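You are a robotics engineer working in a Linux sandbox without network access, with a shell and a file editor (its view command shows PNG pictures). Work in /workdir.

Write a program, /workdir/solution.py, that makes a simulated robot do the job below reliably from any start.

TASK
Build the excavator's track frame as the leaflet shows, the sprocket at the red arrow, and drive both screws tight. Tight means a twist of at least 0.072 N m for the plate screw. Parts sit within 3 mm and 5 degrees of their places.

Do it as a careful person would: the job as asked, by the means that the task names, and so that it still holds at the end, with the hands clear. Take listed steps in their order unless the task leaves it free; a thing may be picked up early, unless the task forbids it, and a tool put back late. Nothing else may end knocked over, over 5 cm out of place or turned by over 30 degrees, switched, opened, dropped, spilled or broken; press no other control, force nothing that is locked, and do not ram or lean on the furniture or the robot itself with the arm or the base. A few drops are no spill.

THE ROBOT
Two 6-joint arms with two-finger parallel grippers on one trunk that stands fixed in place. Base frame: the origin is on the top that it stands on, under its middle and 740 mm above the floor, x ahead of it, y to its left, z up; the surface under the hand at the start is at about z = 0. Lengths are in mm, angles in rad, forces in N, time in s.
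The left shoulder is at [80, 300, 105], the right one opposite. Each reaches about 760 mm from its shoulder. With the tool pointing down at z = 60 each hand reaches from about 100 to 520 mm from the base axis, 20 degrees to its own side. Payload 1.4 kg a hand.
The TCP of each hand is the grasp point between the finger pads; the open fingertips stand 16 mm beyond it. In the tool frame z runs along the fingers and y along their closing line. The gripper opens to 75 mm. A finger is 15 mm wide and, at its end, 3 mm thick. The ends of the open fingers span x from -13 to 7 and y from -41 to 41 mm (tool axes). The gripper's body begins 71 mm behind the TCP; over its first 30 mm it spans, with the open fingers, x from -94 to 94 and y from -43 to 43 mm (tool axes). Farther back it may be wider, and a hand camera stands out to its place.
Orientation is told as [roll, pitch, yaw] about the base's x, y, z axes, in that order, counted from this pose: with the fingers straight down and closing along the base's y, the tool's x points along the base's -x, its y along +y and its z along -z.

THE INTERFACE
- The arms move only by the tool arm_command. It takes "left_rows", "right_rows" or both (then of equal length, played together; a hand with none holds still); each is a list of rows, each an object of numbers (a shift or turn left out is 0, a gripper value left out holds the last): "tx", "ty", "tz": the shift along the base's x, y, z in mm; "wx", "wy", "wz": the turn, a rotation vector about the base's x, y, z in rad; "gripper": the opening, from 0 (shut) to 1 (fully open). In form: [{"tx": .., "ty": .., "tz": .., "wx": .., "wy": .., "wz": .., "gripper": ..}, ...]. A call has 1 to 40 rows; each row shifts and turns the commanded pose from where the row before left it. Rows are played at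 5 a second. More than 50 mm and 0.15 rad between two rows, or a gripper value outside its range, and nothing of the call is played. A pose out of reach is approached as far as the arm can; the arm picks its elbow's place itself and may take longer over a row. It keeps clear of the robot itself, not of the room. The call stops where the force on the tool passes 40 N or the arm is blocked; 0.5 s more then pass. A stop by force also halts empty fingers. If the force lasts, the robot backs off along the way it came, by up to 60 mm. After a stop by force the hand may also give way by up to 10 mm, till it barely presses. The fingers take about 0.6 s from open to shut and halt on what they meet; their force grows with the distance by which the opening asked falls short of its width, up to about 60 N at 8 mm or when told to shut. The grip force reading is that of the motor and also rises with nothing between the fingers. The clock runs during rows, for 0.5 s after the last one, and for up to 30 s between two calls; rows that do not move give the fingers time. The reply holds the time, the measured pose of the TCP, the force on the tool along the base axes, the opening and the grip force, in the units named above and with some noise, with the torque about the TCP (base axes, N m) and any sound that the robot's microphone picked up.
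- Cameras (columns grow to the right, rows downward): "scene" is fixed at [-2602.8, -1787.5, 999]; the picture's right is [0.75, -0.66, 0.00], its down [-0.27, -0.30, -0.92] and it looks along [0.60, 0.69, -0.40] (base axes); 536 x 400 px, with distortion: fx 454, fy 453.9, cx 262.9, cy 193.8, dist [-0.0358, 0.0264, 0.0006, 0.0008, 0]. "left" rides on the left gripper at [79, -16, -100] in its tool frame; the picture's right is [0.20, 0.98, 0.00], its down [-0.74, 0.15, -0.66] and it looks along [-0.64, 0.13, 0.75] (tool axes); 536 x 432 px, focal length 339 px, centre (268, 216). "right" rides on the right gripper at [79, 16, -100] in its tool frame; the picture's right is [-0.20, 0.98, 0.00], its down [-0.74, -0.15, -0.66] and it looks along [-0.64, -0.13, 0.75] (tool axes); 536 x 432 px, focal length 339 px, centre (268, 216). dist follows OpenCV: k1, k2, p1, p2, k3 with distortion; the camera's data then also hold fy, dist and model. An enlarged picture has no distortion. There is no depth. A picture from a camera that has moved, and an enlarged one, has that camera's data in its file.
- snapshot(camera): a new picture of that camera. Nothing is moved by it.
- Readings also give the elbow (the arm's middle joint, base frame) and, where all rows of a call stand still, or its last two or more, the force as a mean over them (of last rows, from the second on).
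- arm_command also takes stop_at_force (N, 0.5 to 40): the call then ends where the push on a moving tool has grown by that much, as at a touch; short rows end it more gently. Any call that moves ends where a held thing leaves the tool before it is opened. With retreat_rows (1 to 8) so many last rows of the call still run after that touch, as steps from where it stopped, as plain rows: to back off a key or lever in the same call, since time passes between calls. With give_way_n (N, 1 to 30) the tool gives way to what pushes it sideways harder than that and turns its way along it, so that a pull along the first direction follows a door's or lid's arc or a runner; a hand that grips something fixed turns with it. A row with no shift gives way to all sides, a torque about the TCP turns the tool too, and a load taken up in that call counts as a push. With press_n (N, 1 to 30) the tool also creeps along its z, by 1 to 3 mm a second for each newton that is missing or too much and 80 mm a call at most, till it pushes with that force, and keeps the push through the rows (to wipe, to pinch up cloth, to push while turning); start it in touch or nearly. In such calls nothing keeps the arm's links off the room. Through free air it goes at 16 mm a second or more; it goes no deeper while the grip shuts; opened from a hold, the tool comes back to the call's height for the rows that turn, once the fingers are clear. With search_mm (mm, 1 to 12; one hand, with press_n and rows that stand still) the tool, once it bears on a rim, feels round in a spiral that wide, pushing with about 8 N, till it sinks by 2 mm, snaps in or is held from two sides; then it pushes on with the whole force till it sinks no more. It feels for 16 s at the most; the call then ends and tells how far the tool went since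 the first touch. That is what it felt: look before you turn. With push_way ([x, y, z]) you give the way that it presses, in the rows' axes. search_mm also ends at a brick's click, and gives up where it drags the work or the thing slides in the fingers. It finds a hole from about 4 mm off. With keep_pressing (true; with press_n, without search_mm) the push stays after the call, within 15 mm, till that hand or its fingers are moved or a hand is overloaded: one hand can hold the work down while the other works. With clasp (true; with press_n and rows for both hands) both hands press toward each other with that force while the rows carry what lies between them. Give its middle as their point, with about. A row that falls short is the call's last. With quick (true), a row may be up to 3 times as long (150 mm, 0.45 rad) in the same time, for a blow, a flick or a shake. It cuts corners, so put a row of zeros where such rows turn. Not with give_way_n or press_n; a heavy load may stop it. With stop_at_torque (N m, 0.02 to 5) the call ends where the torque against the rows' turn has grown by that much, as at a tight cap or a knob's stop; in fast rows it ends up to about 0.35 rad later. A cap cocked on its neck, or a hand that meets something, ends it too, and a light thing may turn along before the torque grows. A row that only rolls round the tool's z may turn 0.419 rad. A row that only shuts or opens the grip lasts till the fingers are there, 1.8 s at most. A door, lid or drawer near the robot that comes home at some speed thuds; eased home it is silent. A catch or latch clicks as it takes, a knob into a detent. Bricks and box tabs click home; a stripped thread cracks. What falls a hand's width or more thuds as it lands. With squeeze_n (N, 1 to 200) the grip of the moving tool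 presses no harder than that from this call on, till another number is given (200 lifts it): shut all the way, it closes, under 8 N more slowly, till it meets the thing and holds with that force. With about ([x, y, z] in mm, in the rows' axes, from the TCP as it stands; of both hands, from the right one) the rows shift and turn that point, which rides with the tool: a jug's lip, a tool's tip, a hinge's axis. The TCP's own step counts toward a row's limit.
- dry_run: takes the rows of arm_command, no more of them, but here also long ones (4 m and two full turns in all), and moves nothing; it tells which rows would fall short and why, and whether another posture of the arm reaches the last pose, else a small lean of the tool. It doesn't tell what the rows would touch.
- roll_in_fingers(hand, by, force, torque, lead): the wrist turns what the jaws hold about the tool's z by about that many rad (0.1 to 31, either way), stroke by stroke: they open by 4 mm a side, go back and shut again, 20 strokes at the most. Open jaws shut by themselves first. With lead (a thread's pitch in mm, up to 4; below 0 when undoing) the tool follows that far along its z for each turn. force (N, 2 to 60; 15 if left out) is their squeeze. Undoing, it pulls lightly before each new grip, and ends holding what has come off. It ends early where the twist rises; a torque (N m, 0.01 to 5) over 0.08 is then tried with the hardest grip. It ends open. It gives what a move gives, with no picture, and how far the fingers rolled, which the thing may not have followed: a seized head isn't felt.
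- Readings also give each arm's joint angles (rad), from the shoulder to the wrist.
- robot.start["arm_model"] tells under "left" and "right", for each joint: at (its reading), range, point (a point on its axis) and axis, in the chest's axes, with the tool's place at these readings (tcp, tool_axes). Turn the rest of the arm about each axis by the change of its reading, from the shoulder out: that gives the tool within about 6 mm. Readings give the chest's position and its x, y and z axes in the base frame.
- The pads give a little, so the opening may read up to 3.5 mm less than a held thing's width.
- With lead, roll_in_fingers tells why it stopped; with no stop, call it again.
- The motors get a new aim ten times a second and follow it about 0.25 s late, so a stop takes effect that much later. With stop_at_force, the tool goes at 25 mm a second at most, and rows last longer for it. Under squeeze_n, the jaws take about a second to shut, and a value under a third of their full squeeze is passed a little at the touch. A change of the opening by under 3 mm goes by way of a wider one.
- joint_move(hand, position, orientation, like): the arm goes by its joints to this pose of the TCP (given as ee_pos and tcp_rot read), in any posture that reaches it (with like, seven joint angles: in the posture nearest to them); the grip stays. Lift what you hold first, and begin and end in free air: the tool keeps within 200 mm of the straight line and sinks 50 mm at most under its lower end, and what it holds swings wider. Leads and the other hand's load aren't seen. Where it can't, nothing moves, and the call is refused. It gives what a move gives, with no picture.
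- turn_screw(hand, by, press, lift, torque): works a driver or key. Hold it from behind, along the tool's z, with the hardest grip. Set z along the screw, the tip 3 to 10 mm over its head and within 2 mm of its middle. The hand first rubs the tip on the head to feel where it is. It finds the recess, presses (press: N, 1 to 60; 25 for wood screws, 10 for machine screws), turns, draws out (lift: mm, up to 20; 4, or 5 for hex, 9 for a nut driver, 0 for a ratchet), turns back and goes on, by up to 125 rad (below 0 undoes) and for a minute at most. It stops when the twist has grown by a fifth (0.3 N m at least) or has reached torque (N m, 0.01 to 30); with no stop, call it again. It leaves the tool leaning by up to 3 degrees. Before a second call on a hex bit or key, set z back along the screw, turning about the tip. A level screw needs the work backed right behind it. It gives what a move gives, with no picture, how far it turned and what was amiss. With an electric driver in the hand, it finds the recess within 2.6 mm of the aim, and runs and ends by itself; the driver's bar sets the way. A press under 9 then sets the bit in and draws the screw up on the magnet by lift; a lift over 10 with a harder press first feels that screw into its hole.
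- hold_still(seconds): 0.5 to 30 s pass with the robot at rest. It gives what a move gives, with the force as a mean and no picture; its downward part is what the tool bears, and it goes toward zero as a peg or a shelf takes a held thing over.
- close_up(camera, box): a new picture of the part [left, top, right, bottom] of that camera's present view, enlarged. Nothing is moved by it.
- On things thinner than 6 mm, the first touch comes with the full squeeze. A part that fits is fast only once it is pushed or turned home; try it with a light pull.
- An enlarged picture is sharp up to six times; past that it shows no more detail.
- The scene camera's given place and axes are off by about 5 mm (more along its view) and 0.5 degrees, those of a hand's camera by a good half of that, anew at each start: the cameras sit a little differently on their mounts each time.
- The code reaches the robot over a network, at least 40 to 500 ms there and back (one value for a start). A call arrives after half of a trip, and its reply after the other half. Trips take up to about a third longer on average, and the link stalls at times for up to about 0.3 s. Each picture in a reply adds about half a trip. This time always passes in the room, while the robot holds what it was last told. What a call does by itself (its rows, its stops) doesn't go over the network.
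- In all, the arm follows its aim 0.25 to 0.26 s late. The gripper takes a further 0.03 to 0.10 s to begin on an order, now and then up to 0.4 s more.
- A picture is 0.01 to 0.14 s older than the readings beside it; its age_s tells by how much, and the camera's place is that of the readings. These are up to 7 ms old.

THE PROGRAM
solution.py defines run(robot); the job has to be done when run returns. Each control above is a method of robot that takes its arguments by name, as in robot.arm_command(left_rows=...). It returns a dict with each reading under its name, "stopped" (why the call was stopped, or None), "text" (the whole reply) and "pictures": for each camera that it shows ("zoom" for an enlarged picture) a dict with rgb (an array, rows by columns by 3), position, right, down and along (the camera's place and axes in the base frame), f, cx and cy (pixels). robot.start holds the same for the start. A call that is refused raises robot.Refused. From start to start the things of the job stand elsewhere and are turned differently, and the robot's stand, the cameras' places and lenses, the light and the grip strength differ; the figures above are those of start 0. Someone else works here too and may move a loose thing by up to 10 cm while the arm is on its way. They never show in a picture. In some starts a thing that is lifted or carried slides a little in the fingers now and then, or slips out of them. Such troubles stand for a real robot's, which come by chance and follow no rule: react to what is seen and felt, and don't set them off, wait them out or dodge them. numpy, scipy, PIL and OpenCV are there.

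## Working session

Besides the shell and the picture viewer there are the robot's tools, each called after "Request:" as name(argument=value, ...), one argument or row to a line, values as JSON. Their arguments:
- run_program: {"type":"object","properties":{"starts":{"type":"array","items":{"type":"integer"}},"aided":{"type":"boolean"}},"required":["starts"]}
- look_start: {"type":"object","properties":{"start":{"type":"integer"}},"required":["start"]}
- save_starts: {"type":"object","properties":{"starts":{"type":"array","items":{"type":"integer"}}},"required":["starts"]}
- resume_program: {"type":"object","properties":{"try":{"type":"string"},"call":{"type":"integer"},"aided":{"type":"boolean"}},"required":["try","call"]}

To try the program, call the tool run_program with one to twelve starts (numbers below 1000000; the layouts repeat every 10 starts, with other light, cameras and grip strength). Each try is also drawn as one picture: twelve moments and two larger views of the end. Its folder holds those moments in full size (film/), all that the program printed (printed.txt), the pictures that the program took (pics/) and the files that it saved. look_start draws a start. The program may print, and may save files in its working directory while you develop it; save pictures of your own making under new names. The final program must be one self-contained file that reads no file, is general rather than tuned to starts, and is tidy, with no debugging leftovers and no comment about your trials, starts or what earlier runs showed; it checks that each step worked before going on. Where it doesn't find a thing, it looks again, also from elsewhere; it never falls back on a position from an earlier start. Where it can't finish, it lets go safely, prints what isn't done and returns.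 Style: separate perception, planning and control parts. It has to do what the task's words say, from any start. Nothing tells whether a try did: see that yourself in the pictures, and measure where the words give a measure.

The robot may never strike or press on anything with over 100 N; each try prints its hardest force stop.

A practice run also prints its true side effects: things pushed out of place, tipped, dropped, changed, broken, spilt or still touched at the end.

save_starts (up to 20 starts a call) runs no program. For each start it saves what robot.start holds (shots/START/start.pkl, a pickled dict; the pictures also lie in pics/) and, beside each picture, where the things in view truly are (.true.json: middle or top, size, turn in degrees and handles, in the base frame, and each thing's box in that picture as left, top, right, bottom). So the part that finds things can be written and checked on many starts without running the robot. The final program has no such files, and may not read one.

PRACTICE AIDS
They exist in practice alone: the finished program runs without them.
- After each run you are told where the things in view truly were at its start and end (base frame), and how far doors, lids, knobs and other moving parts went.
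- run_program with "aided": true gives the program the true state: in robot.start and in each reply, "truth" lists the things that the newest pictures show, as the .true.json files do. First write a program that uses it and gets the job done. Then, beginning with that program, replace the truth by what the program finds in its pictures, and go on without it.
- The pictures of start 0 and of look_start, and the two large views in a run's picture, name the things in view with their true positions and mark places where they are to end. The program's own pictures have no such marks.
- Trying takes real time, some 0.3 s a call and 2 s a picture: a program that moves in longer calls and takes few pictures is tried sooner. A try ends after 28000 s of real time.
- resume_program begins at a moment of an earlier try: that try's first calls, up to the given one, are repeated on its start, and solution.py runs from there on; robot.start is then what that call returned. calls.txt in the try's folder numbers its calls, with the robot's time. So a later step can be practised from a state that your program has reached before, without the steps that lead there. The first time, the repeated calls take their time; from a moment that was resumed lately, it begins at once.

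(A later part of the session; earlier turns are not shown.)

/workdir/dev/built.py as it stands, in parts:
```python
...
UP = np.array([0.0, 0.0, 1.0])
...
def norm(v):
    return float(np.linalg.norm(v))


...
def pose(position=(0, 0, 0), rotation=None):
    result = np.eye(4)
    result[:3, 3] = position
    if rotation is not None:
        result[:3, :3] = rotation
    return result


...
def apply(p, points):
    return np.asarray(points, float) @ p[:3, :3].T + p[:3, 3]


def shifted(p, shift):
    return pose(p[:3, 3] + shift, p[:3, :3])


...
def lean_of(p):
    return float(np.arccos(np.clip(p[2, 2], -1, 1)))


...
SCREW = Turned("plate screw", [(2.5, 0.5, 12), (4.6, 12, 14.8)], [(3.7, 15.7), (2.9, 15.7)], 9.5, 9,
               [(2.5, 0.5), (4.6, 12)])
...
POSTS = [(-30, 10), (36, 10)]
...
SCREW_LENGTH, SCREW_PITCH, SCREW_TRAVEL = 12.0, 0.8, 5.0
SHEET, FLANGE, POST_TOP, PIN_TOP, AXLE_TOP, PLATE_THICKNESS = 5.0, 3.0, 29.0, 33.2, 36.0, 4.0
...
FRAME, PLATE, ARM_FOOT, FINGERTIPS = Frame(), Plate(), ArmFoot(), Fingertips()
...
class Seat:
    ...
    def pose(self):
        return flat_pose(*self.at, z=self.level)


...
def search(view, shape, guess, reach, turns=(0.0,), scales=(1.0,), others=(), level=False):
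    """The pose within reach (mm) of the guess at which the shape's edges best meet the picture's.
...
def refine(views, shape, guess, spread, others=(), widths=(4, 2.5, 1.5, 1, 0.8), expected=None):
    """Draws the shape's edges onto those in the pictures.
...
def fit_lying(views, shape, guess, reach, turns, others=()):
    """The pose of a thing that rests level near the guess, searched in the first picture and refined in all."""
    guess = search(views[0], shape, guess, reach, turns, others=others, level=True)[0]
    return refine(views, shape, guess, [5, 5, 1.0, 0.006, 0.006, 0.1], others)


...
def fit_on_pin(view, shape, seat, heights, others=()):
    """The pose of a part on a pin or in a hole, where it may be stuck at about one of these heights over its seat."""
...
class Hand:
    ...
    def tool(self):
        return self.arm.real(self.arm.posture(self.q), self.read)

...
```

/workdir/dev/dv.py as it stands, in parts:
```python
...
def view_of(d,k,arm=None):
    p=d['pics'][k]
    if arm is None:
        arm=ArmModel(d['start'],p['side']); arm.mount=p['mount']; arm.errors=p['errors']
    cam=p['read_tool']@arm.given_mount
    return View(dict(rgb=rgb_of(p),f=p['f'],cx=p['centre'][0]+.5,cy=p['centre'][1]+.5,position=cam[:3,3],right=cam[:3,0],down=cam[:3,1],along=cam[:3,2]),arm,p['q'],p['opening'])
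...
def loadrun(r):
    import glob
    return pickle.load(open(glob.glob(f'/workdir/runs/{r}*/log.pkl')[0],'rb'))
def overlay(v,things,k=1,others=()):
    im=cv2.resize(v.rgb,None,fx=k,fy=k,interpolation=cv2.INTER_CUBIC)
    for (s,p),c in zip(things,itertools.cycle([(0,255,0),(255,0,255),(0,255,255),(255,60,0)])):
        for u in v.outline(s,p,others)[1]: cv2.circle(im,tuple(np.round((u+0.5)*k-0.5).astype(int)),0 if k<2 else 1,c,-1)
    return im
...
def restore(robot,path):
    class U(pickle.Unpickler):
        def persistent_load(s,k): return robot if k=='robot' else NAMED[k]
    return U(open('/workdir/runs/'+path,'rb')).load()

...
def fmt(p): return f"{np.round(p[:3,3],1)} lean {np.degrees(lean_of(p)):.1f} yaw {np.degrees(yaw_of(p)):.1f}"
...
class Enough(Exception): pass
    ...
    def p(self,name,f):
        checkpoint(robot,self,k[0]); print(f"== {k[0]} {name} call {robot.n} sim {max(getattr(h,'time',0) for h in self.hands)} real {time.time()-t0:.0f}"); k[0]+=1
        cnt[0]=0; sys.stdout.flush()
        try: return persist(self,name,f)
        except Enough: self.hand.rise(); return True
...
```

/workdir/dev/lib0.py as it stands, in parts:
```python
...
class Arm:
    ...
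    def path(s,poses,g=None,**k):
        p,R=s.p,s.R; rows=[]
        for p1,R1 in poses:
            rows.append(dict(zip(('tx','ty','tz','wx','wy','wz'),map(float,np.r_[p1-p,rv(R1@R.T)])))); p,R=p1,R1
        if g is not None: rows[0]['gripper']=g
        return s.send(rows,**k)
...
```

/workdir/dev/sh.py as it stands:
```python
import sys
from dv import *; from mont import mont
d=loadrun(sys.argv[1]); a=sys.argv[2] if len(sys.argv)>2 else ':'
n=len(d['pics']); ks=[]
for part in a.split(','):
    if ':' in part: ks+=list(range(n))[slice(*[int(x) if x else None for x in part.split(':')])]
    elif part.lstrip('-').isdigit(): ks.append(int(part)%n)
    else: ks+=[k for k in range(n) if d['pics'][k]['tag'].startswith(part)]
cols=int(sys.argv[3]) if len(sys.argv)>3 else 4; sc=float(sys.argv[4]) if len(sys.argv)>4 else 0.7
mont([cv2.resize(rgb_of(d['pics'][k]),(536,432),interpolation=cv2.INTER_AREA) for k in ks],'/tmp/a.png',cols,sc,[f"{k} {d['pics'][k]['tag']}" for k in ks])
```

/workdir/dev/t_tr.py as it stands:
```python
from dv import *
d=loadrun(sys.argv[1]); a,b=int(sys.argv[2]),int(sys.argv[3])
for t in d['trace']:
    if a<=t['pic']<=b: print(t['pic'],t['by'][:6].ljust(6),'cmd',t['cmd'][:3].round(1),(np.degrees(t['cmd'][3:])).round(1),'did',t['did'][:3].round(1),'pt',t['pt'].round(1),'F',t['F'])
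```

```bash
cd /workdir/dev; python sh.py 038_start16 216,217,225,226,232,233 3 0.8; sed -n '/== 10/,$p' ../runs/038_start16/printed.txt | cut -c1-260 | head -120
```

```text
== 10 fitting part 10 (carrier roller) call 1133 sim 1143.0 real 1254
    route direct 13 right [484.  15.  12.] lies False pick q [ 0.81  0.87  1.06  1.07  1.82 -1.91] gap 24 merit 14+13 tilt 0.30 put q [0.69 0.01 2.3  1.04 1.34 0.69] gap 9 at [ 148. -153.   30.]
[209]    fit_lying carrier roller [482.4  16.8   0.2] lean 0.2 yaw 0.1 share 0.87 n 138
[210]    fit_lying carrier roller [482.4  16.5  -0.4] lean 0.1 yaw 0.1 share 0.89 n 141
    lower left 0.4 miss [-0.3 -0.3 -0.4] F 1.2
    grip opening 15.0
  INJECTED DROP rise carrier roller [483.  18.  65.]
Setback in fitting part 10 (carrier roller): the held thing left the tool
[211]    find_again [ 217.  -154.3    0. ] lean 0.0 yaw 162.3
[212]    find_again [408.9 -37.1  14. ] lean 0.9 yaw -93.2
[213][214]    identify none at [660. 377.  10.]
[215]    identify carrier roller [470.4  17.7   8.3] lean 89.9 yaw 159.7
    route RELAY 8 left [459.  21.   8.] lies True pick q [0.65 0.51 1.66 0.38 1.74 0.26] gap 12 merit 11+10 tilt 0.60 put q [0.73 0.62 1.7  1.11 0.92 1.02] gap 29 at [213.  -8.  23.]
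[216]    fit_lying carrier roller [472.   19.9   7. ] lean 89.7 yaw 161.8 share 0.68 n 114
[217]    fit_lying carrier roller [471.4  19.1   8.1] lean 89.5 yaw 162.2 share 0.52 n 83
Setback in fitting part 10 (carrier roller): the carrier roller isn't where it was seen
[218]    find_again [ 216.7 -154.7    0. ] lean 0.0 yaw 162.3
[219]    find_again [408.3 -37.5  13.6] lean 0.9 yaw -92.6
[220][221]    identify none at [661. 385.  10.]
[222]    identify carrier roller [471.7  19.7   8.2] lean 89.9 yaw 160.2
[223]    identify none at [436.  74.  10.]
[224]    identify none at [442. -55.  10.]
    route RELAY 8 right [461.  23.   8.] lies True pick q [0.79 0.77 1.2  0.82 2.07 1.02] gap 16 merit 11+10 tilt 0.60 put q [0.68 0.54 1.83 1.05 0.93 1.07] gap 15 at [213. -16.  23.]
[225]    fit_lying carrier roller [471.9  19.6   7.7] lean 90.0 yaw 155.9 share 0.73 n 119
[226]    fit_lying carrier roller [470.7  20.    7. ] lean 89.9 yaw 160.2 share 0.49 n 79
Setback in fitting part 10 (carrier roller): the carrier roller isn't where it was seen
[227]    find_again [ 216.8 -154.1    0. ] lean 0.0 yaw 162.4
[228]    find_again [408.6 -37.   14.2] lean 0.9 yaw -93.2
[229][230]    identify none at [660. 381.  10.]
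[231]    identify carrier roller [470.6  18.2   8.3] lean 89.9 yaw 159.8
    route RELAY 6 left [460.  22.   8.] lies True pick q [0.68 0.41 1.93 0.02 1.82 0.23] gap 9 merit 7+13 tilt 0.80 put q [0.79 0.51 1.76 1.03 1.08 1.15] gap 51 at [211.  -9.  24.]
[232]    fit_lying carrier roller [472.1  20.8   7.2] lean 89.6 yaw 162.2 share 0.53 n 86
Setback in fitting part 10 (carrier roller): the carrier roller isn't where it was seen
[233]    find_again [ 217.  -154.4    0. ] lean 0.0 yaw 162.3
[234]    find_again [408.6 -37.2  13.7] lean 0.8 yaw -92.6
[235][236]    identify none at [661. 390.  10.]
[237]    identify carrier roller [471.8  19.4   8.3] lean 89.9 yaw 160.3
    route RELAY 2 right [461.  23.   8.] lies True pick q [ 0.93  0.73  1.47  0.68  2.11 -1.95] gap 4 merit 1+10 tilt 0.60 put q [ 0.87  0.21  2.04  0.82  0.87 -1.51] gap 24 at [211. -19.  23.]
[238]    fit_lying carrier roller [462.3  28.4   8.8] lean 89.9 yaw 176.9 share 0.38 n 53
Setback in fitting part 10 (carrier roller): the carrier roller isn't where it was seen
[239]    find_again [ 216.8 -154.7    0. ] lean 0.0 yaw 162.3
[240]    find_again [409.  -37.6  14.1] lean 0.9 yaw -93.2
[241][242]    identify none at [661. 381.  10.]
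[243]    identify carrier roller [448.8  24.7   7.9] lean 90.2 yaw 159.6
    route RELAY -15 right [460.  21.   8.] lies True pick q [ 0.85  0.77  1.26  0.95  1.82 -1.99] gap 5 merit -18+16 tilt 0.30 put q [ 1.36  0.49  1.71  1.08  1.78 -0.9 ] gap 34 at [202. -10.  20.]
[244]    fit_lying carrier roller [450.   25.2   7.8] lean 90.2 yaw 159.6 share 0.78 n 135
[245]    fit_lying carrier roller [449.8  25.2   8.1] lean 90.1 yaw 152.9 share 0.82 n 141
    lower left -0.8 miss [-1.1 -0.4  0.8] F 2.4
    grip opening 15.0
    lower left 0.3 miss [ 0.7  0.3 -0.3] F 1.7
[246][247]    identify none at [ -66. -185.   10.]
[248]    identify none at [ -63. -249.   10.]
[249]    identify none at [ 443. -144.   10.]
[250]    identify none at [451. -87.  10.]
[251]    identify none at [452. -28.  10.]
[252]    identify none at [452.  33.  10.]
[253]    identify none at [442.  82.  10.]
[254]    identify carrier roller [195.8  -3.5   7.9] lean 90.1 yaw 132.1
[255]    identify none at [378.  -2.  10.]
[256]    identify none at [377. -49.  10.]
[257]    identify none at [ -56. -147.   10.]
    route RELAY 6 right [203. -12.   8.] lies True pick q [ 0.87  0.16  2.13  0.69  0.84 -1.37] gap 12 merit 8+11 tilt 0.70 put q [0.85 0.35 2.05 0.8  0.97 1.41] gap 14 at [163.   7.  23.]
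[258]    fit_lying carrier roller [193.5  -3.3   7.9] lean 90.1 yaw 132.3 share 0.89 n 144
[259]    fit_lying carrier roller [194.1  -3.2   8.7] lean 90.1 yaw 132.2 share 0.88 n 139
    lower left 0.2 miss [ 0.1  0.3 -0.2] F 1.6
    grip opening 14.7
    lower left 1.5 miss [ 0.2 -0.1 -2. ] F -1.0
[260][261]    identify none at [-67. 211.  10.]
[262]    identify none at [-65. 262.  10.]
[263]    identify none at [ 442. -147.   10.]
[264]    identify none at [451. -92.  10.]
[265]    identify none at [164.   8.  10.]
[266]    identify none at [452. -38.  10.]
[267]    identify none at [453.  15.  10.]
[268]    identify none at [444.  72.  10.]
[269]    identify none at [-57. 172.  10.]
[270]    identify none at [379.   1.  10.]
[271]    identify none at [378. -47.  10.]
[272][273]    identify none at [ 408. -252.   10.]
[274]    identify none at [ 443. -147.   10.]
[275]    identify none at [452. -88.  10.]
[276]    identify none at [377.  -9.  10.]
[277]    identify none at [452. -46.  10.]
[278]    identify none at [376. -66.  10.]
[279][280]    identify none at [660. 380.  10.]
[281]    identify none at [451. -58.  10.]
[282]    identify none at [452. -10.  10.]
[283]    identify carrier roller [161.3   6.7   0.3] lean 0.1 yaw -0.0
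[284]    identify none at [446.  63.  10.]
[285]    identify none at [453.  21.  10.]
[286]    identify none at [379.   4.  10.]
    route direct 19 right [161.   7.  12.] lies False pick q [1.2  0.39 1.75 0.96 1.53 0.5 ] gap 35 merit 20+18 tilt 0.00 put q [ 1.07 -0.17  2.36  0.92  1.54  0.05] gap 10 at [ 144. -153.   31.]
[287]    fit_lying carrier roller [162.3   8.5   0.3] lean 0.3 yaw -0.1 share 0.82 n 132
[288]    fit_lying carrier roller [162.3   8.    1. ] lean 0.2 yaw -0.2 share 0.91 n 146
    lower left -0.1 miss [-0.4  0.5  0.1] F 1.7
    grip opening 15.0
[289]    fit_held carrier roller moved [ 0.2 -0.   2.5] lean 0.1 share 0.95 n 103
[290]    fit_lying track frame [ 217.3 -153.9    0.2] lean 0.2 yaw 162.4 share 0.96 n 227
[291]    fit_held carrier roller moved [ 0.3  0.1 -0.7] lean 0.5 share 0.93 n 100
[292]    fit_lying track frame [ 217.1 -153.8    0.3] lean 0.2 yaw 162.4 share 0.95 n 220
    lower left -0.3 miss [-0.8 -0.1  0.3] F 1.4
    lower left 0.3 miss [-0.1  0.2 -0.3] F 8.6
[293]    fit_on_pin carrier roller off [-0.6 -0.6  0.1] lean 0.1 share 0.84 n 135
== 11 laying the side plate on call 1596 sim 1606.2 real 1735
    plan_plate_hold [ 0.  0. 14.] 0
[294]    fit_lying side plate [416.2 -41.4  14.2] lean 0.9 yaw -95.8 share 0.30 n 75
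Setback in laying the side plate on: the side plate isn't where it was
[295]    find_again [ 216.9 -154.3    0. ] lean 0.0 yaw 162.4
[296]    find_again [434.1 -37.3   8.5] lean 19.1 yaw -88.9
    plan_plate_hold [ 5.  0. 15.] 17
[297]    fit_lying side plate [433.8 -36.4   9.4] lean 19.1 yaw -88.8 share 0.97 n 176
[298]    fit_lying side plate [433.4 -35.6   8.6] lean 19.1 yaw -88.7 share 0.95 n 165
    lower left 5.0 miss [ 0.4 -0.5 -5.9] F 4.6
Setback in laying the side plate on: something is in the way at the side plate
[299]    find_again [ 217.1 -153.6    0. ] lean 0.0 yaw 162.6
[300]    find_again [433.5 -36.7   8.5] lean 19.2 yaw -88.9
    plan_plate_hold [ 5.  0. 15.] 17
[301]    fit_lying side plate [433.4 -36.1   8.8] lean 19.1 yaw -88.7 share 0.96 n 175
[302]    fit_lying side plate [433.  -35.5   8.7] lean 19.1 yaw -88.7 share 0.97 n 170
    lower left 5.1 miss [ 0.6 -0.8 -6.3] F 2.1
```

View /tmp/a.png

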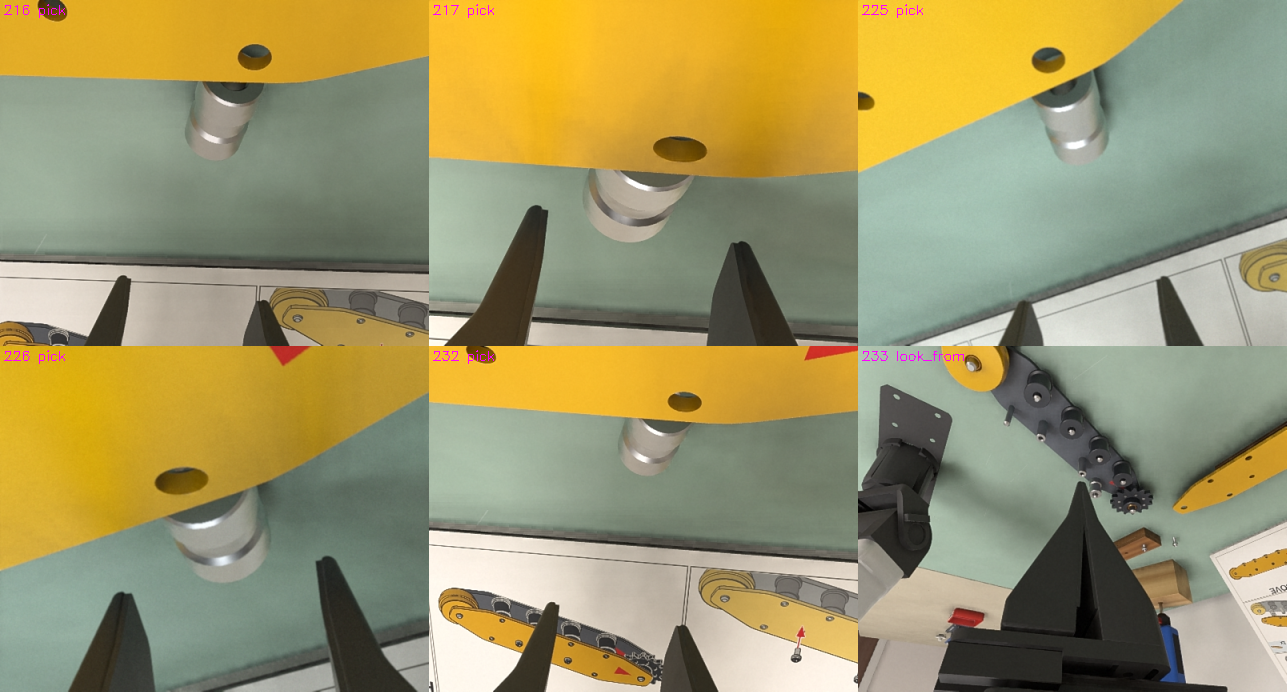

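```bash
cd /workdir/dev; python sh.py 038_start16 238,240,243,244,245,246 3 0.8; python t_tr.py 038_start16 243 247 | cut -c1-200 | head -70
```

```text
244 swing  cmd [-87.  293.1 -72. ] [ 75.5  -2.9 -27.5] did [-92.  286.  -71.8] pt [213.2 457.2 249.2] F [0.5 1.7 2.8]
244 open   cmd [0. 0. 0.] [0. 0. 0.] did [ 0.4 -0.3 -0.2] pt [ 214.6 -453.6  249. ] F [ 0.2  0.5 -0.6]
244 open   cmd [0. 0. 0.] [0. 0. 0.] did [-0.6  0.9 -0.1] pt [212.6 458.  249.1] F [-0.3 -2.4 -1.8]
244 swing  cmd [ 242.7  481.1 -174.6] [-47.4  30.3 197.3] did [ 243.2  470.4 -173.1] pt [457.9  20.3  75.3] F [-3.8 -5.7 -1.2]
244 line   cmd [  3.3   0.7 -14.4] [-0.2 -0.2  0.5] did [  3.5   1.6 -13.2] pt [461.5  21.9  62.1] F [-0.5 -1.4  0.4]
245 line   cmd [  1.    1.1 -40.2] [-0.2  0.2 -0.1] did [  2.2   2.8 -40.1] pt [463.6  23.4  21.8] F [-0.2  0.1  2.2]
245 settle cmd [-1.  -1.6 -0.2] [ 0.1  0.1 -0.3] did [-0.8 -2.  -2.7] pt [462.8  21.4  19.1] F [-0.1  0.5 -1.1]
245 settle cmd [-0.4 -0.1  2.1] [ 0.3 -0.1 -0.1] did [-0.3  0.4  0.5] pt [462.5  21.8  19.6] F [ 0.5  0.8 -1.8]
245 settle cmd [-0.2 -0.4  1.7] [ 0.2 -0.1 -0.2] did [ 0.4 -0.2  2.8] pt [462.9  21.7  22.3] F [ 3.1  4.4 -0.2]
245 settle cmd [-0.4 -0.2 -0.4] [ 0.1  0.  -0.1] did [-1.2 -0.8 -1.1] pt [461.8  20.9  21.3] F [ 4.9  5.5 -0.4]
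245 settle cmd [0.4 0.3 0.2] [-0.  0. -0.] did [-0.  -0.  -0.1] pt [461.8  20.9  21.2] F [ 4.1  6.5 -0.3]
245 settle cmd [0.4 0.3 0.3] [-0.  0. -0.] did [0.8 1.2 2.3] pt [462.6  22.1  23.5] F [-5.1 -6.7 -0.7]
245 settle cmd [-0.2 -0.5 -1.5] [-0.2  0.2  0.1] did [ 0.4 -1.1 -0.1] pt [463.   21.   23.5] F [1.9 1.6 1.4]
245 settle cmd [-0.4  0.3 -1.1] [-0.1  0.1  0.2] did [-0.8 -0.3 -1. ] pt [462.1  20.6  22.5] F [1.7 1.3 1.1]
246 lower  cmd [0.2 1.5 0. ] [ 0.  -0.   0.2] did [ 0.5  2.5 -0.4] pt [462.4  21.8  21.9] F [-2.7 -5.7 -1.6]
246 lower  cmd [-0.2 -0.3 -3. ] [-0.   0.   0.2] did [-0.8 -0.  -3.5] pt [461.6  21.8  18.5] F [-5.5 -6.3  0.4]
246 lower  cmd [ 0.4 -0.3 -3. ] [ 0.1 -0.1 -0.1] did [ 0.8 -0.5 -1.6] pt [462.4  21.3  16.8] F [1.6 1.3 2.6]
246 lower  cmd [-0.2  0.1 -3. ] [ 0.  0. -0.] did [ 0.1  0.6 -2.9] pt [462.5  21.9  13.9] F [-0.4  0.   2.1]
246 lower  cmd [-0.3 -0.3 -3. ] [ 0.  0. -0.] did [ 0.1 -0.6 -2.6] pt [462.6  21.3  11.4] F [2.1 2.2 3.4]
246 lower  cmd [-0.3  0.1 -3. ] [ 0.  0. -0.] did [ 1.3  0.5 -1.2] pt [464.1  21.8  10.2] F [0.9 2.  3.7]
246 lower  cmd [-1.2 -0.3 -3. ] [0.1 0.4 0. ] did [-0.1  0.1 -0.8] pt [464.   21.9   9.4] F [-0.5  0.1  3.8]
246 lower  cmd [-1.2 -0.3 -3. ] [0.1 0.5 0.1] did [-0.7 -0.2 -4.7] pt [463.2  21.8   4.7] F [0.7 0.7 2.4]
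246 grip   cmd [0. 0. 0.] [0. 0. 0.] did [-1.4  0.2 -2. ] pt [461.7  22.    2.6] F [-1.1 -1.  -0.3]
246 line   cmd [-0.1 -0.8 72.4] [ 0. -0. -0.] did [-2.  -1.2 69. ] pt [446.4  24.8  75.3] F [-1.4 -2.3 -4. ]
246 swing  cmd [-260.   -29.3   -1.4] [ -1.9   3.  -31.1] did [-253.9  -32.1    4.5] pt [195.2  -3.2  79.7] F [0.6 6.3 1.1]
246 line   cmd [  0.    0.8 -63.8] [-0.2  0.1 -0.1] did [  0.1   0.4 -61.9] pt [195.3  -2.7  17.8] F [-0.9 -0.7  1.7]
246 settle cmd [ 0.2 -0.1 -1.1] [-0.2  0.  -0.1] did [ 1.1 -0.1 -1.9] pt [196.4  -2.9  16. ] F [-1.4 -4.9 -1.1]
246 lower  cmd [-0.6  0.1 -3. ] [ 0.  -0.1  0.1] did [-0.7 -0.4 -2.9] pt [195.8  -3.3  13.1] F [-0.6 -3.6  0.3]
246 lower  cmd [-0.1  0.4 -3. ] [ 0.  -0.1  0.1] did [ 0.4  0.8 -2.1] pt [196.2  -2.5  11. ] F [-0.5  0.   1. ]
246 lower  cmd [-0.4 -0.2 -2.8] [-0.  -0.1  0.1] did [-1.2 -0.5 -3.1] pt [194.9  -3.2   7.8] F [-1.  -5.4  1.7]
246 open   cmd [0. 0. 0.] [0. 0. 0.] did [ 0.  -0.2  0.1] pt [204.2 -13.6   4.4] F [0.4 0.6 2. ]
246 line   cmd [ 0.5 -0.5 70.8] [ 0. -0. -0.] did [ 0.2  1.7 66.9] pt [204.4 -12.   71.3] F [ 0.5  0.3 -1.3]
246 swing  cmd [  9.  -59.7 256.4] [  50.6   54.9 -188.5] did [  1.5 -57.4 248.2] pt [202.9 -55.6 322.3] F [1.5 0.7 2.4]
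```

View /tmp/a.png

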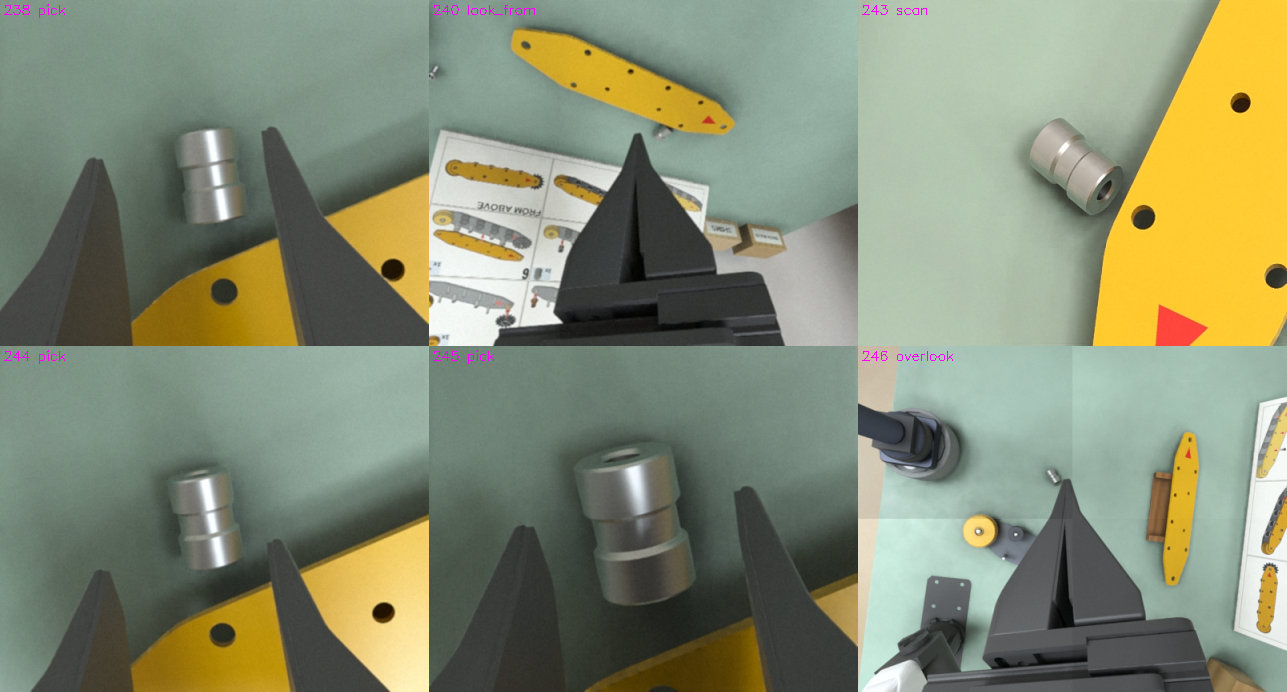

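```bash
cd /workdir; grep -ho "route [A-Za-z]* -\?[0-9]*" runs/03[1-8]*/printed.txt | awk '{print $2,$3}' | sort -k2 -n | uniq -c | head -30; grep -n -B6 -A3 "left the tool\|held thing" runs/031_start20/printed.txt | cut -c1-220 | head -60
```

```text
      1 RELAY -18
      2 RELAY -15
     11 left 
    172 right 
      2 RELAY 2
      2 RELAY 5
      4 RELAY 6
      1 RELAY 7
      3 RELAY 8
      1 direct 8
      4 direct 10
      1 direct 11
      2 direct 12
      2 direct 13
      5 RELAY 14
      4 direct 14
      7 direct 16
      6 direct 17
      6 direct 18
     14 direct 19
     28 direct 20
      7 direct 21
60-== 3 fitting part 3 (drive sprocket) call 288 sim 303.8 real 333
61-    direct_route right [346. -50.  10.] lies False pick q [ 0.7   0.66  1.32  1.19  1.53 -0.07] gap 49 tilt 0.00 put q [ 0.87  0.4   1.69  1.08  1.53 -0.08] gap 20 at [258. -56.  38.]
62-[67]    fit_lying drive sprocket [347.6 -50.6  -0.9] lean 0.1 yaw 9.3 share 0.94 n 180
63-[68]    fit_lying drive sprocket [347.2 -49.3  -0.1] lean 0.1 yaw 9.4 share 0.91 n 166
64-    lower left -0.2 miss [ 0.4 -0.1  0.2] F 0.2
65-    grip opening 23.2
66:  ! right 326.2 stopped in row 7 (right hand): the held thing left the tool; the commanded pose is now the measured one ['stopped in row 7 (right hand): the held thing left the tool; the commanded pose is now the meas
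67:Setback in fitting part 3 (drive sprocket): the right arm stopped: stopped in row 7 (right hand): the held thing left the tool; the commanded pose is now the measured one
68-[69]    find_again [ 248.  -178.2    0. ] lean 0.0 yaw -95.6
69-[70]    find_again [ 434.  -187.4   14. ] lean 0.1 yaw -93.6
70-[71][72]    identify drive sprocket [348.6 -47.6   0.3] lean 0.1 yaw -12.4
71-    direct_route right [349. -48.  10.] lies False pick q [ 0.7   0.68  1.29  1.2   1.53 -0.07] gap 48 tilt 0.00 put q [ 0.87  0.4   1.69  1.08  1.53 -0.08] gap 20 at [258. -57.  38.]
72-[73]    fit_lying drive sprocket [349.4 -48.1   0.2] lean 0.1 yaw -12.2 share 0.96 n 183
73-[74]    fit_lying drive sprocket [348.7 -47.3   0.2] lean 0.1 yaw -12.3 share 0.93 n 167
74-    lower left -0.8 miss [0.1 0.  0.8] F -1.4
75-    grip opening 23.2
76:  ! right 375.2 stopped in row 7 (right hand): the held thing left the tool; the commanded pose is now the measured one ['stopped in row 7 (right hand): the held thing left the tool; the commanded pose is now the meas
77:Setback in fitting part 3 (drive sprocket): the right arm stopped: stopped in row 7 (right hand): the held thing left the tool; the commanded pose is now the measured one
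78-[75]    find_again [ 247.9 -178.3    0. ] lean 0.0 yaw -95.6
79-[76]    find_again [ 434.2 -187.3   13.8] lean 0.0 yaw -93.7
80-[77][78]    identify drive sprocket [317.6 -27.1   0.4] lean 0.1 yaw -12.6
```

```bash
cd /workdir; sed -n '/== 13/,$p' runs/038_start10/printed.txt | cut -c1-200 | head -50
```

```text
== 13 setting screw 2 call 1869 sim 2724.4 real 2531
    route direct 14 right [ 495. -362.    7.] lies False pick q [-0.04  0.69  1.29  1.19  1.56 -1.79] gap 8 merit 15+13 tilt 0.00 put q [ 0.4   0.02  2.1   1.06  1.54 -0.07] gap 5 at [ 254. -214.   53
[344]    fit_lying plate screw [ 493.9 -361.5   -1.2] lean 0.2 yaw 0.0 share 0.83 n 109
[345]    fit_lying plate screw [ 494.4 -360.3   -2.8] lean 0.0 yaw 0.0 share 0.75 n 100
    lower left -1.9 miss [ 0.9 -0.2  1.9] F -0.1
    grip opening 7.7
[346]    fit_held plate screw moved [ 1.5 -0.8 -0.2] lean 2.4 share 0.66 n 58
[347]    fit_lying side plate [ 247.4 -177.4   29.2] lean 1.9 yaw -95.3 share 0.88 n 250
[348]    fit_held plate screw moved [ 0.4  0.1 -0.6] lean 1.1 share 0.75 n 67
[349]    fit_lying side plate [ 247.4 -177.2   28.8] lean 1.7 yaw -95.3 share 0.85 n 230
[350]    fit_held plate screw moved [ 0.4  0.1 -0.7] lean 0.4 share 0.71 n 63
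[351]    fit_lying side plate [ 247.7 -177.8   29.2] lean 1.6 yaw -95.4 share 0.89 n 249
    lower left 0.3 miss [ 0.  -0.6 -0.3] F 10.0
[352]    fit_held plate screw moved [ 2.7  0.3 -2. ] lean 4.9 share 0.83 n 55
[353][354]    fit_lying side plate [ 247.5 -178.6   29.2] lean 1.7 yaw -95.4 share 0.84 n 237
    fit_on_pin plate screw off [-0.1  0.1  4.1] lean 1.6 share 0.36 n 39
Setback in setting screw 2: the screw doesn't stand in its hole
[355]    find_again [ 246.5 -178.6   29.8] lean 1.4 yaw -95.2
[356][357]    identify none at [ 433. -160.   10.]
[358]    identify none at [ 430. -223.   10.]
[359]    identify none at [ 449. -363.   10.]
[360][361]    identify none at [ 430. -385.   10.]
[362]    identify none at [ 434. -154.   10.]
[363]    identify none at [ 431. -217.   10.]
[364]    identify none at [ 429. -428.   10.]
[365][366]    identify none at [ -66. -220.   10.]
[367]    identify none at [ 435. -143.   10.]
[368]    identify none at [ -57. -184.   10.]
[369][370]    identify none at [ 552. -188.   10.]
[371]    identify none at [ 430. -386.   10.]
[372]    identify none at [ 430. -195.   10.]
[373]    identify none at [ 577. -707.   10.]
[374]    identify none at [ 429. -242.   10.]
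[375]    identify none at [ 428. -429.   10.]
[376]    identify none at [ 542. -222.   10.]
[377]    identify none at [ 450. -160.   10.]
[378][379][380]    identify none at [ 427. -386.   10.]
[381]    identify none at [ -72. -747.   10.]
[382]    identify none at [ 426. -425.   10.]
[383]    identify none at [ -61. -701.   10.]
[384]    identify none at [ 455. -414.   10.]
[385][386]    identify none at [584. -52.  10.]
[387][388]    identify none at [ 432. -189.   10.]
[389]    identify none at [ 436. -138.   10.]
[390]    identify none at [ 431. -238.   10.]
[391]    identify none at [ 541. -305.   10.]
[392][393]    identify none at [ 429. -402.   10.]
[394]    identify none at [ 429. -358.   10.]
[395][396]    identify none at [ 430. -381.   10.]
[397]    identify none at [ 536. -700.   10.]
```

```bash
cd /workdir/dev; python sh.py 038_start10 350,352,353,354 4 0.6
```

```text
(no output)
```

View /tmp/a.png

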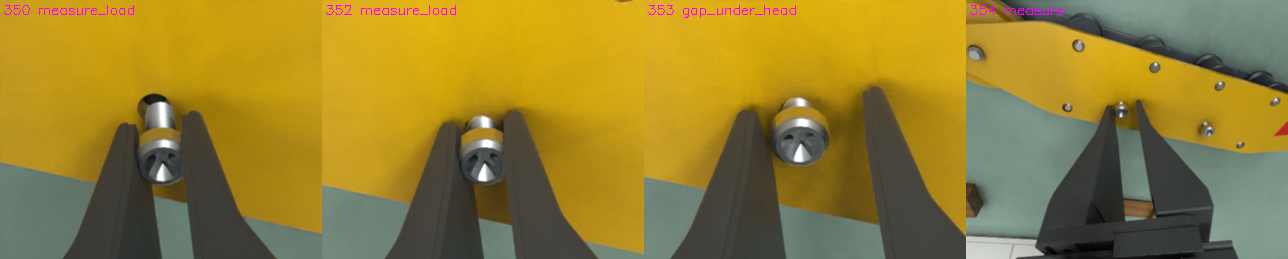

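```bash
cd /workdir/dev; cat > t_s.py <<'E'
from dv import *
d=loadrun('038_start10'); J=restore(None,'038_start10/ck_13.pkl')
c=view_of(d,353); w=view_of(d,354); P=J.bench.plate
fit=fit_lying([w,c],PLATE,P.pose,10,np.radians(np.arange(-4.5,5,1.5))); print(fmt(fit.pose),fit.share)
home=fit.pose@pose((*POSTS[1],PLATE_THICKNESS-SCREW_LENGTH))
ims=[overlay(c,[(SCREW,shifted(home,5*UP))],1,[(PLATE,fit.pose)])]
f=fit_on_pin(c,SCREW,home,(5,7,9),[(PLATE,fit.pose)]); print((f.pose-home)[:3,3],f.share)
ims.append(overlay(c,[(SCREW,f.pose)],1,[(PLATE,fit.pose)]))
for h in (3,5,7,9):
  for reach in (2.5,4):
    guess=shifted(home,h*UP); found,s=search(c,SCREW,guess,reach,others=[(PLATE,fit.pose)],level=True)
    g=refine([c],SCREW,found,[1,1,3,.05,.05,1],[(PLATE,fit.pose)])
    print(h,reach,(found-home)[:3,3],round(s,2),(g.pose-home)[:3,3],round(g.share,2),np.degrees(lean_of(g.pose)))
    if h==5 and reach==4: ims.append(overlay(c,[(SCREW,g.pose)],1,[(PLATE,fit.pose)]))
cv2.imwrite('/tmp/a.png',np.hstack(ims)[...,::-1])
E
python t_s.py
```

```text
[ 247.5 -178.6   29.2] lean 1.7 yaw -95.4 0.8374558303886925
[-0.18  0.25  5.4 ] 0.3425925925925926
3 2.5 [1.66 0.77 3.  ] 0.63 [0.07 0.39 3.51] 0.76 2.8588816912170025
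3 4 [1.66 0.77 3.  ] 0.63 [0.07 0.39 3.51] 0.76 2.8588816912170025
5 2.5 [0.37 0.44 5.  ] 0.63 [-0.43  0.32  4.03] 0.78 3.4870101771702164
5 4 [0.37 0.44 5.  ] 0.63 [-0.43  0.32  4.03] 0.78 3.4870101771702164
7 2.5 [-1.02  0.18  7.  ] 0.61 [-0.8   0.24  4.48] 0.78 3.7617681819097926
7 4 [-1.02  0.18  7.  ] 0.61 [-0.8   0.24  4.48] 0.78 3.7617681819097926
9 2.5 [-2.25 -0.15  9.  ] 0.56 [-1.18  0.2   4.92] 0.79 4.121661767146575
9 4 [-2.25 -0.15  9.  ] 0.56 [-1.18  0.2   4.92] 0.79 4.121661767146575
```

View /tmp/a.png

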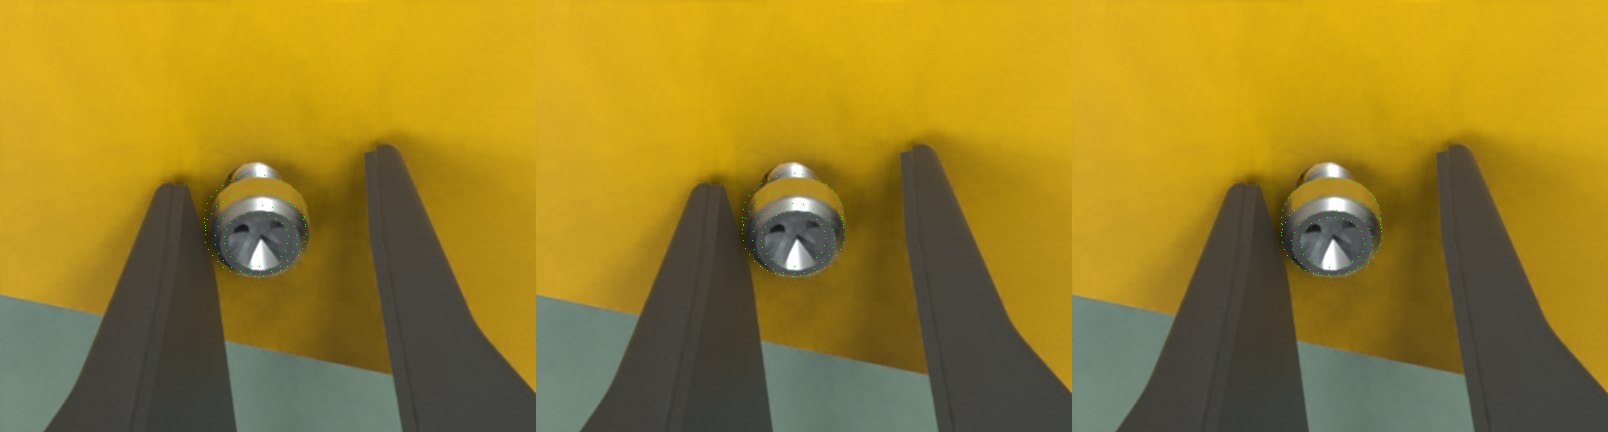

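```bash
cd /workdir/dev; cat > t_s.py <<'E'
from dv import *
import glob,os
def two(view, shape, seat, heights, others=()):
    fits = []
    for height in heights:
        guess = shifted(seat, height * UP)
        found = search(view, shape, guess, 2.5, shape.turns, others=others, level=True)[0]
        free = refine([view], shape, found, [1, 1, 3, 0.05, 0.05, 1], others)
        tight=refine([view], shape, free.pose, [0.4, 0.4, 3, 0.02, 0.02, 1], others, (1.2,0.8,0.8), pose(guess[:3, 3], found[:3, :3]))
        fits.append(tight); tight.free=free.share
        if fits[-1].share > 0.8:
            break
    return max(fits, key=lambda fit: fit.share)
for run in ['031_start11','031_start12','031_start20','032_start13','032_start14','032_start17','032_start18','038_start10','038_start11','038_start18','036_start13','036_start14']:
    d=loadrun(run)
    if not os.path.exists(f'../runs/{run}/ck_12.pkl'): continue
    try: J=restore(None,f'{run}/ck_12.pkl')
    except Exception as e: print(run,e); continue
    ks=[k for k,p in enumerate(d['pics']) if p['tag']=='gap_under_head']
    out=[]
    for k in ks[:2]+ks[2::7][:4]:
        c=view_of(d,k); w=view_of(d,k+1); P=J.bench.plate
        fit=fit_lying([w,c],PLATE,P.pose,10,np.radians(np.arange(-4.5,5,1.5)))
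        post=min(POSTS,key=lambda p:norm((apply(fit.pose,(*p,0))-c.tool[:3,3])[:2]))
        home=fit.pose@pose((*post,PLATE_THICKNESS-SCREW_LENGTH)); O=[(PLATE,fit.pose)]
        hs=(5,7,9) if k in ks[:2] else (0.5,2.5,5)
        a=fit_on_pin(c,SCREW,home,hs,O); b=two(c,SCREW,home,hs,O)
        out.append(f"{a.share:.2f}/{(a.pose-home)[2,3]:.1f} {b.share:.2f}({b.free:.2f})/{(b.pose-home)[2,3]:.1f}")
    print(run,' | '.join(out))
E
python t_s.py
```

```text
031_start11 'Hand' object has no attribute 'permits'
031_start12 'Hand' object has no attribute 'permits'
031_start20 'Hand' object has no attribute 'permits'
032_start17 'Hand' object has no attribute 'permits'
032_start18 'Hand' object has no attribute 'permits'
038_start10 0.74/4.4 0.72(0.75)/4.1 | 0.35/3.8 0.77(0.77)/4.0
038_start11 0.83/4.2 0.80(0.80)/4.1 | 0.65/4.7 0.69(0.67)/4.7 | 0.82/4.0 0.78(0.69)/3.8
038_start18 0.83/4.1 0.82(0.82)/4.3 | 0.79/4.8 0.78(0.75)/4.8 | 0.79/4.1 0.77(0.71)/4.1
036_start13 0.76/4.9 0.76(0.63)/5.0 | 0.69/5.2 0.66(0.68)/5.2 | 0.75/4.1 0.72(0.77)/4.1
036_start14 0.86/4.2 0.81(0.82)/4.1 | 0.79/4.2 0.77(0.80)/4.0 | 0.87/4.4 0.84(0.78)/4.4
```

```bash
cd /workdir/dev; sed -i 's/^for run in/Hand.permits=None\nfor run in/' t_s.py; python t_s.py
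```

```text
031_start11 0.80/4.0 0.82(0.76)/4.0 | 0.64/4.8 0.64(0.64)/4.8 | 0.81/4.3 0.79(0.72)/4.4 | 0.83/1.2 0.76(0.85)/1.5 | 0.78/4.1 0.79(0.72)/4.2 | 0.79/1.6 0.72(0.85)/1.7
031_start12 0.81/4.7 0.83(0.81)/4.5 | 0.78/4.1 0.81(0.78)/4.1 | 0.80/4.8 0.78(0.76)/4.7 | 0.77/2.3 0.76(0.73)/2.4 | 0.79/3.6 0.78(0.80)/3.6 | 0.77/1.1 0.79(0.76)/1.1
031_start20 0.76/4.6 0.72(0.81)/4.7 | 0.80/4.1 0.78(0.77)/4.2 | 0.83/3.7 0.84(0.69)/3.7 | 0.80/1.2 0.76(0.78)/1.3 | 0.86/3.7 0.81(0.72)/3.6 | 0.79/1.2 0.81(0.81)/1.2
032_start17 0.75/3.6 0.74(0.78)/3.6 | 0.76/4.3 0.69(0.76)/4.5 | 0.80/4.7 0.80(0.77)/4.7
032_start18 0.81/4.1 0.82(0.80)/4.0 | 0.81/4.4 0.80(0.81)/4.4 | 0.82/4.8 0.79(0.73)/4.8
038_start10 0.74/4.4 0.72(0.75)/4.1 | 0.35/3.8 0.77(0.77)/4.0
038_start11 0.83/4.2 0.80(0.80)/4.1 | 0.65/4.7 0.69(0.67)/4.7 | 0.82/4.0 0.78(0.69)/3.8
038_start18 0.83/4.1 0.82(0.82)/4.3 | 0.79/4.8 0.78(0.75)/4.8 | 0.79/4.1 0.77(0.71)/4.1
036_start13 0.76/4.9 0.76(0.63)/5.0 | 0.69/5.2 0.66(0.68)/5.2 | 0.75/4.1 0.72(0.77)/4.1
036_start14 0.86/4.2 0.81(0.82)/4.1 | 0.79/4.2 0.77(0.80)/4.0 | 0.87/4.4 0.84(0.78)/4.4
```

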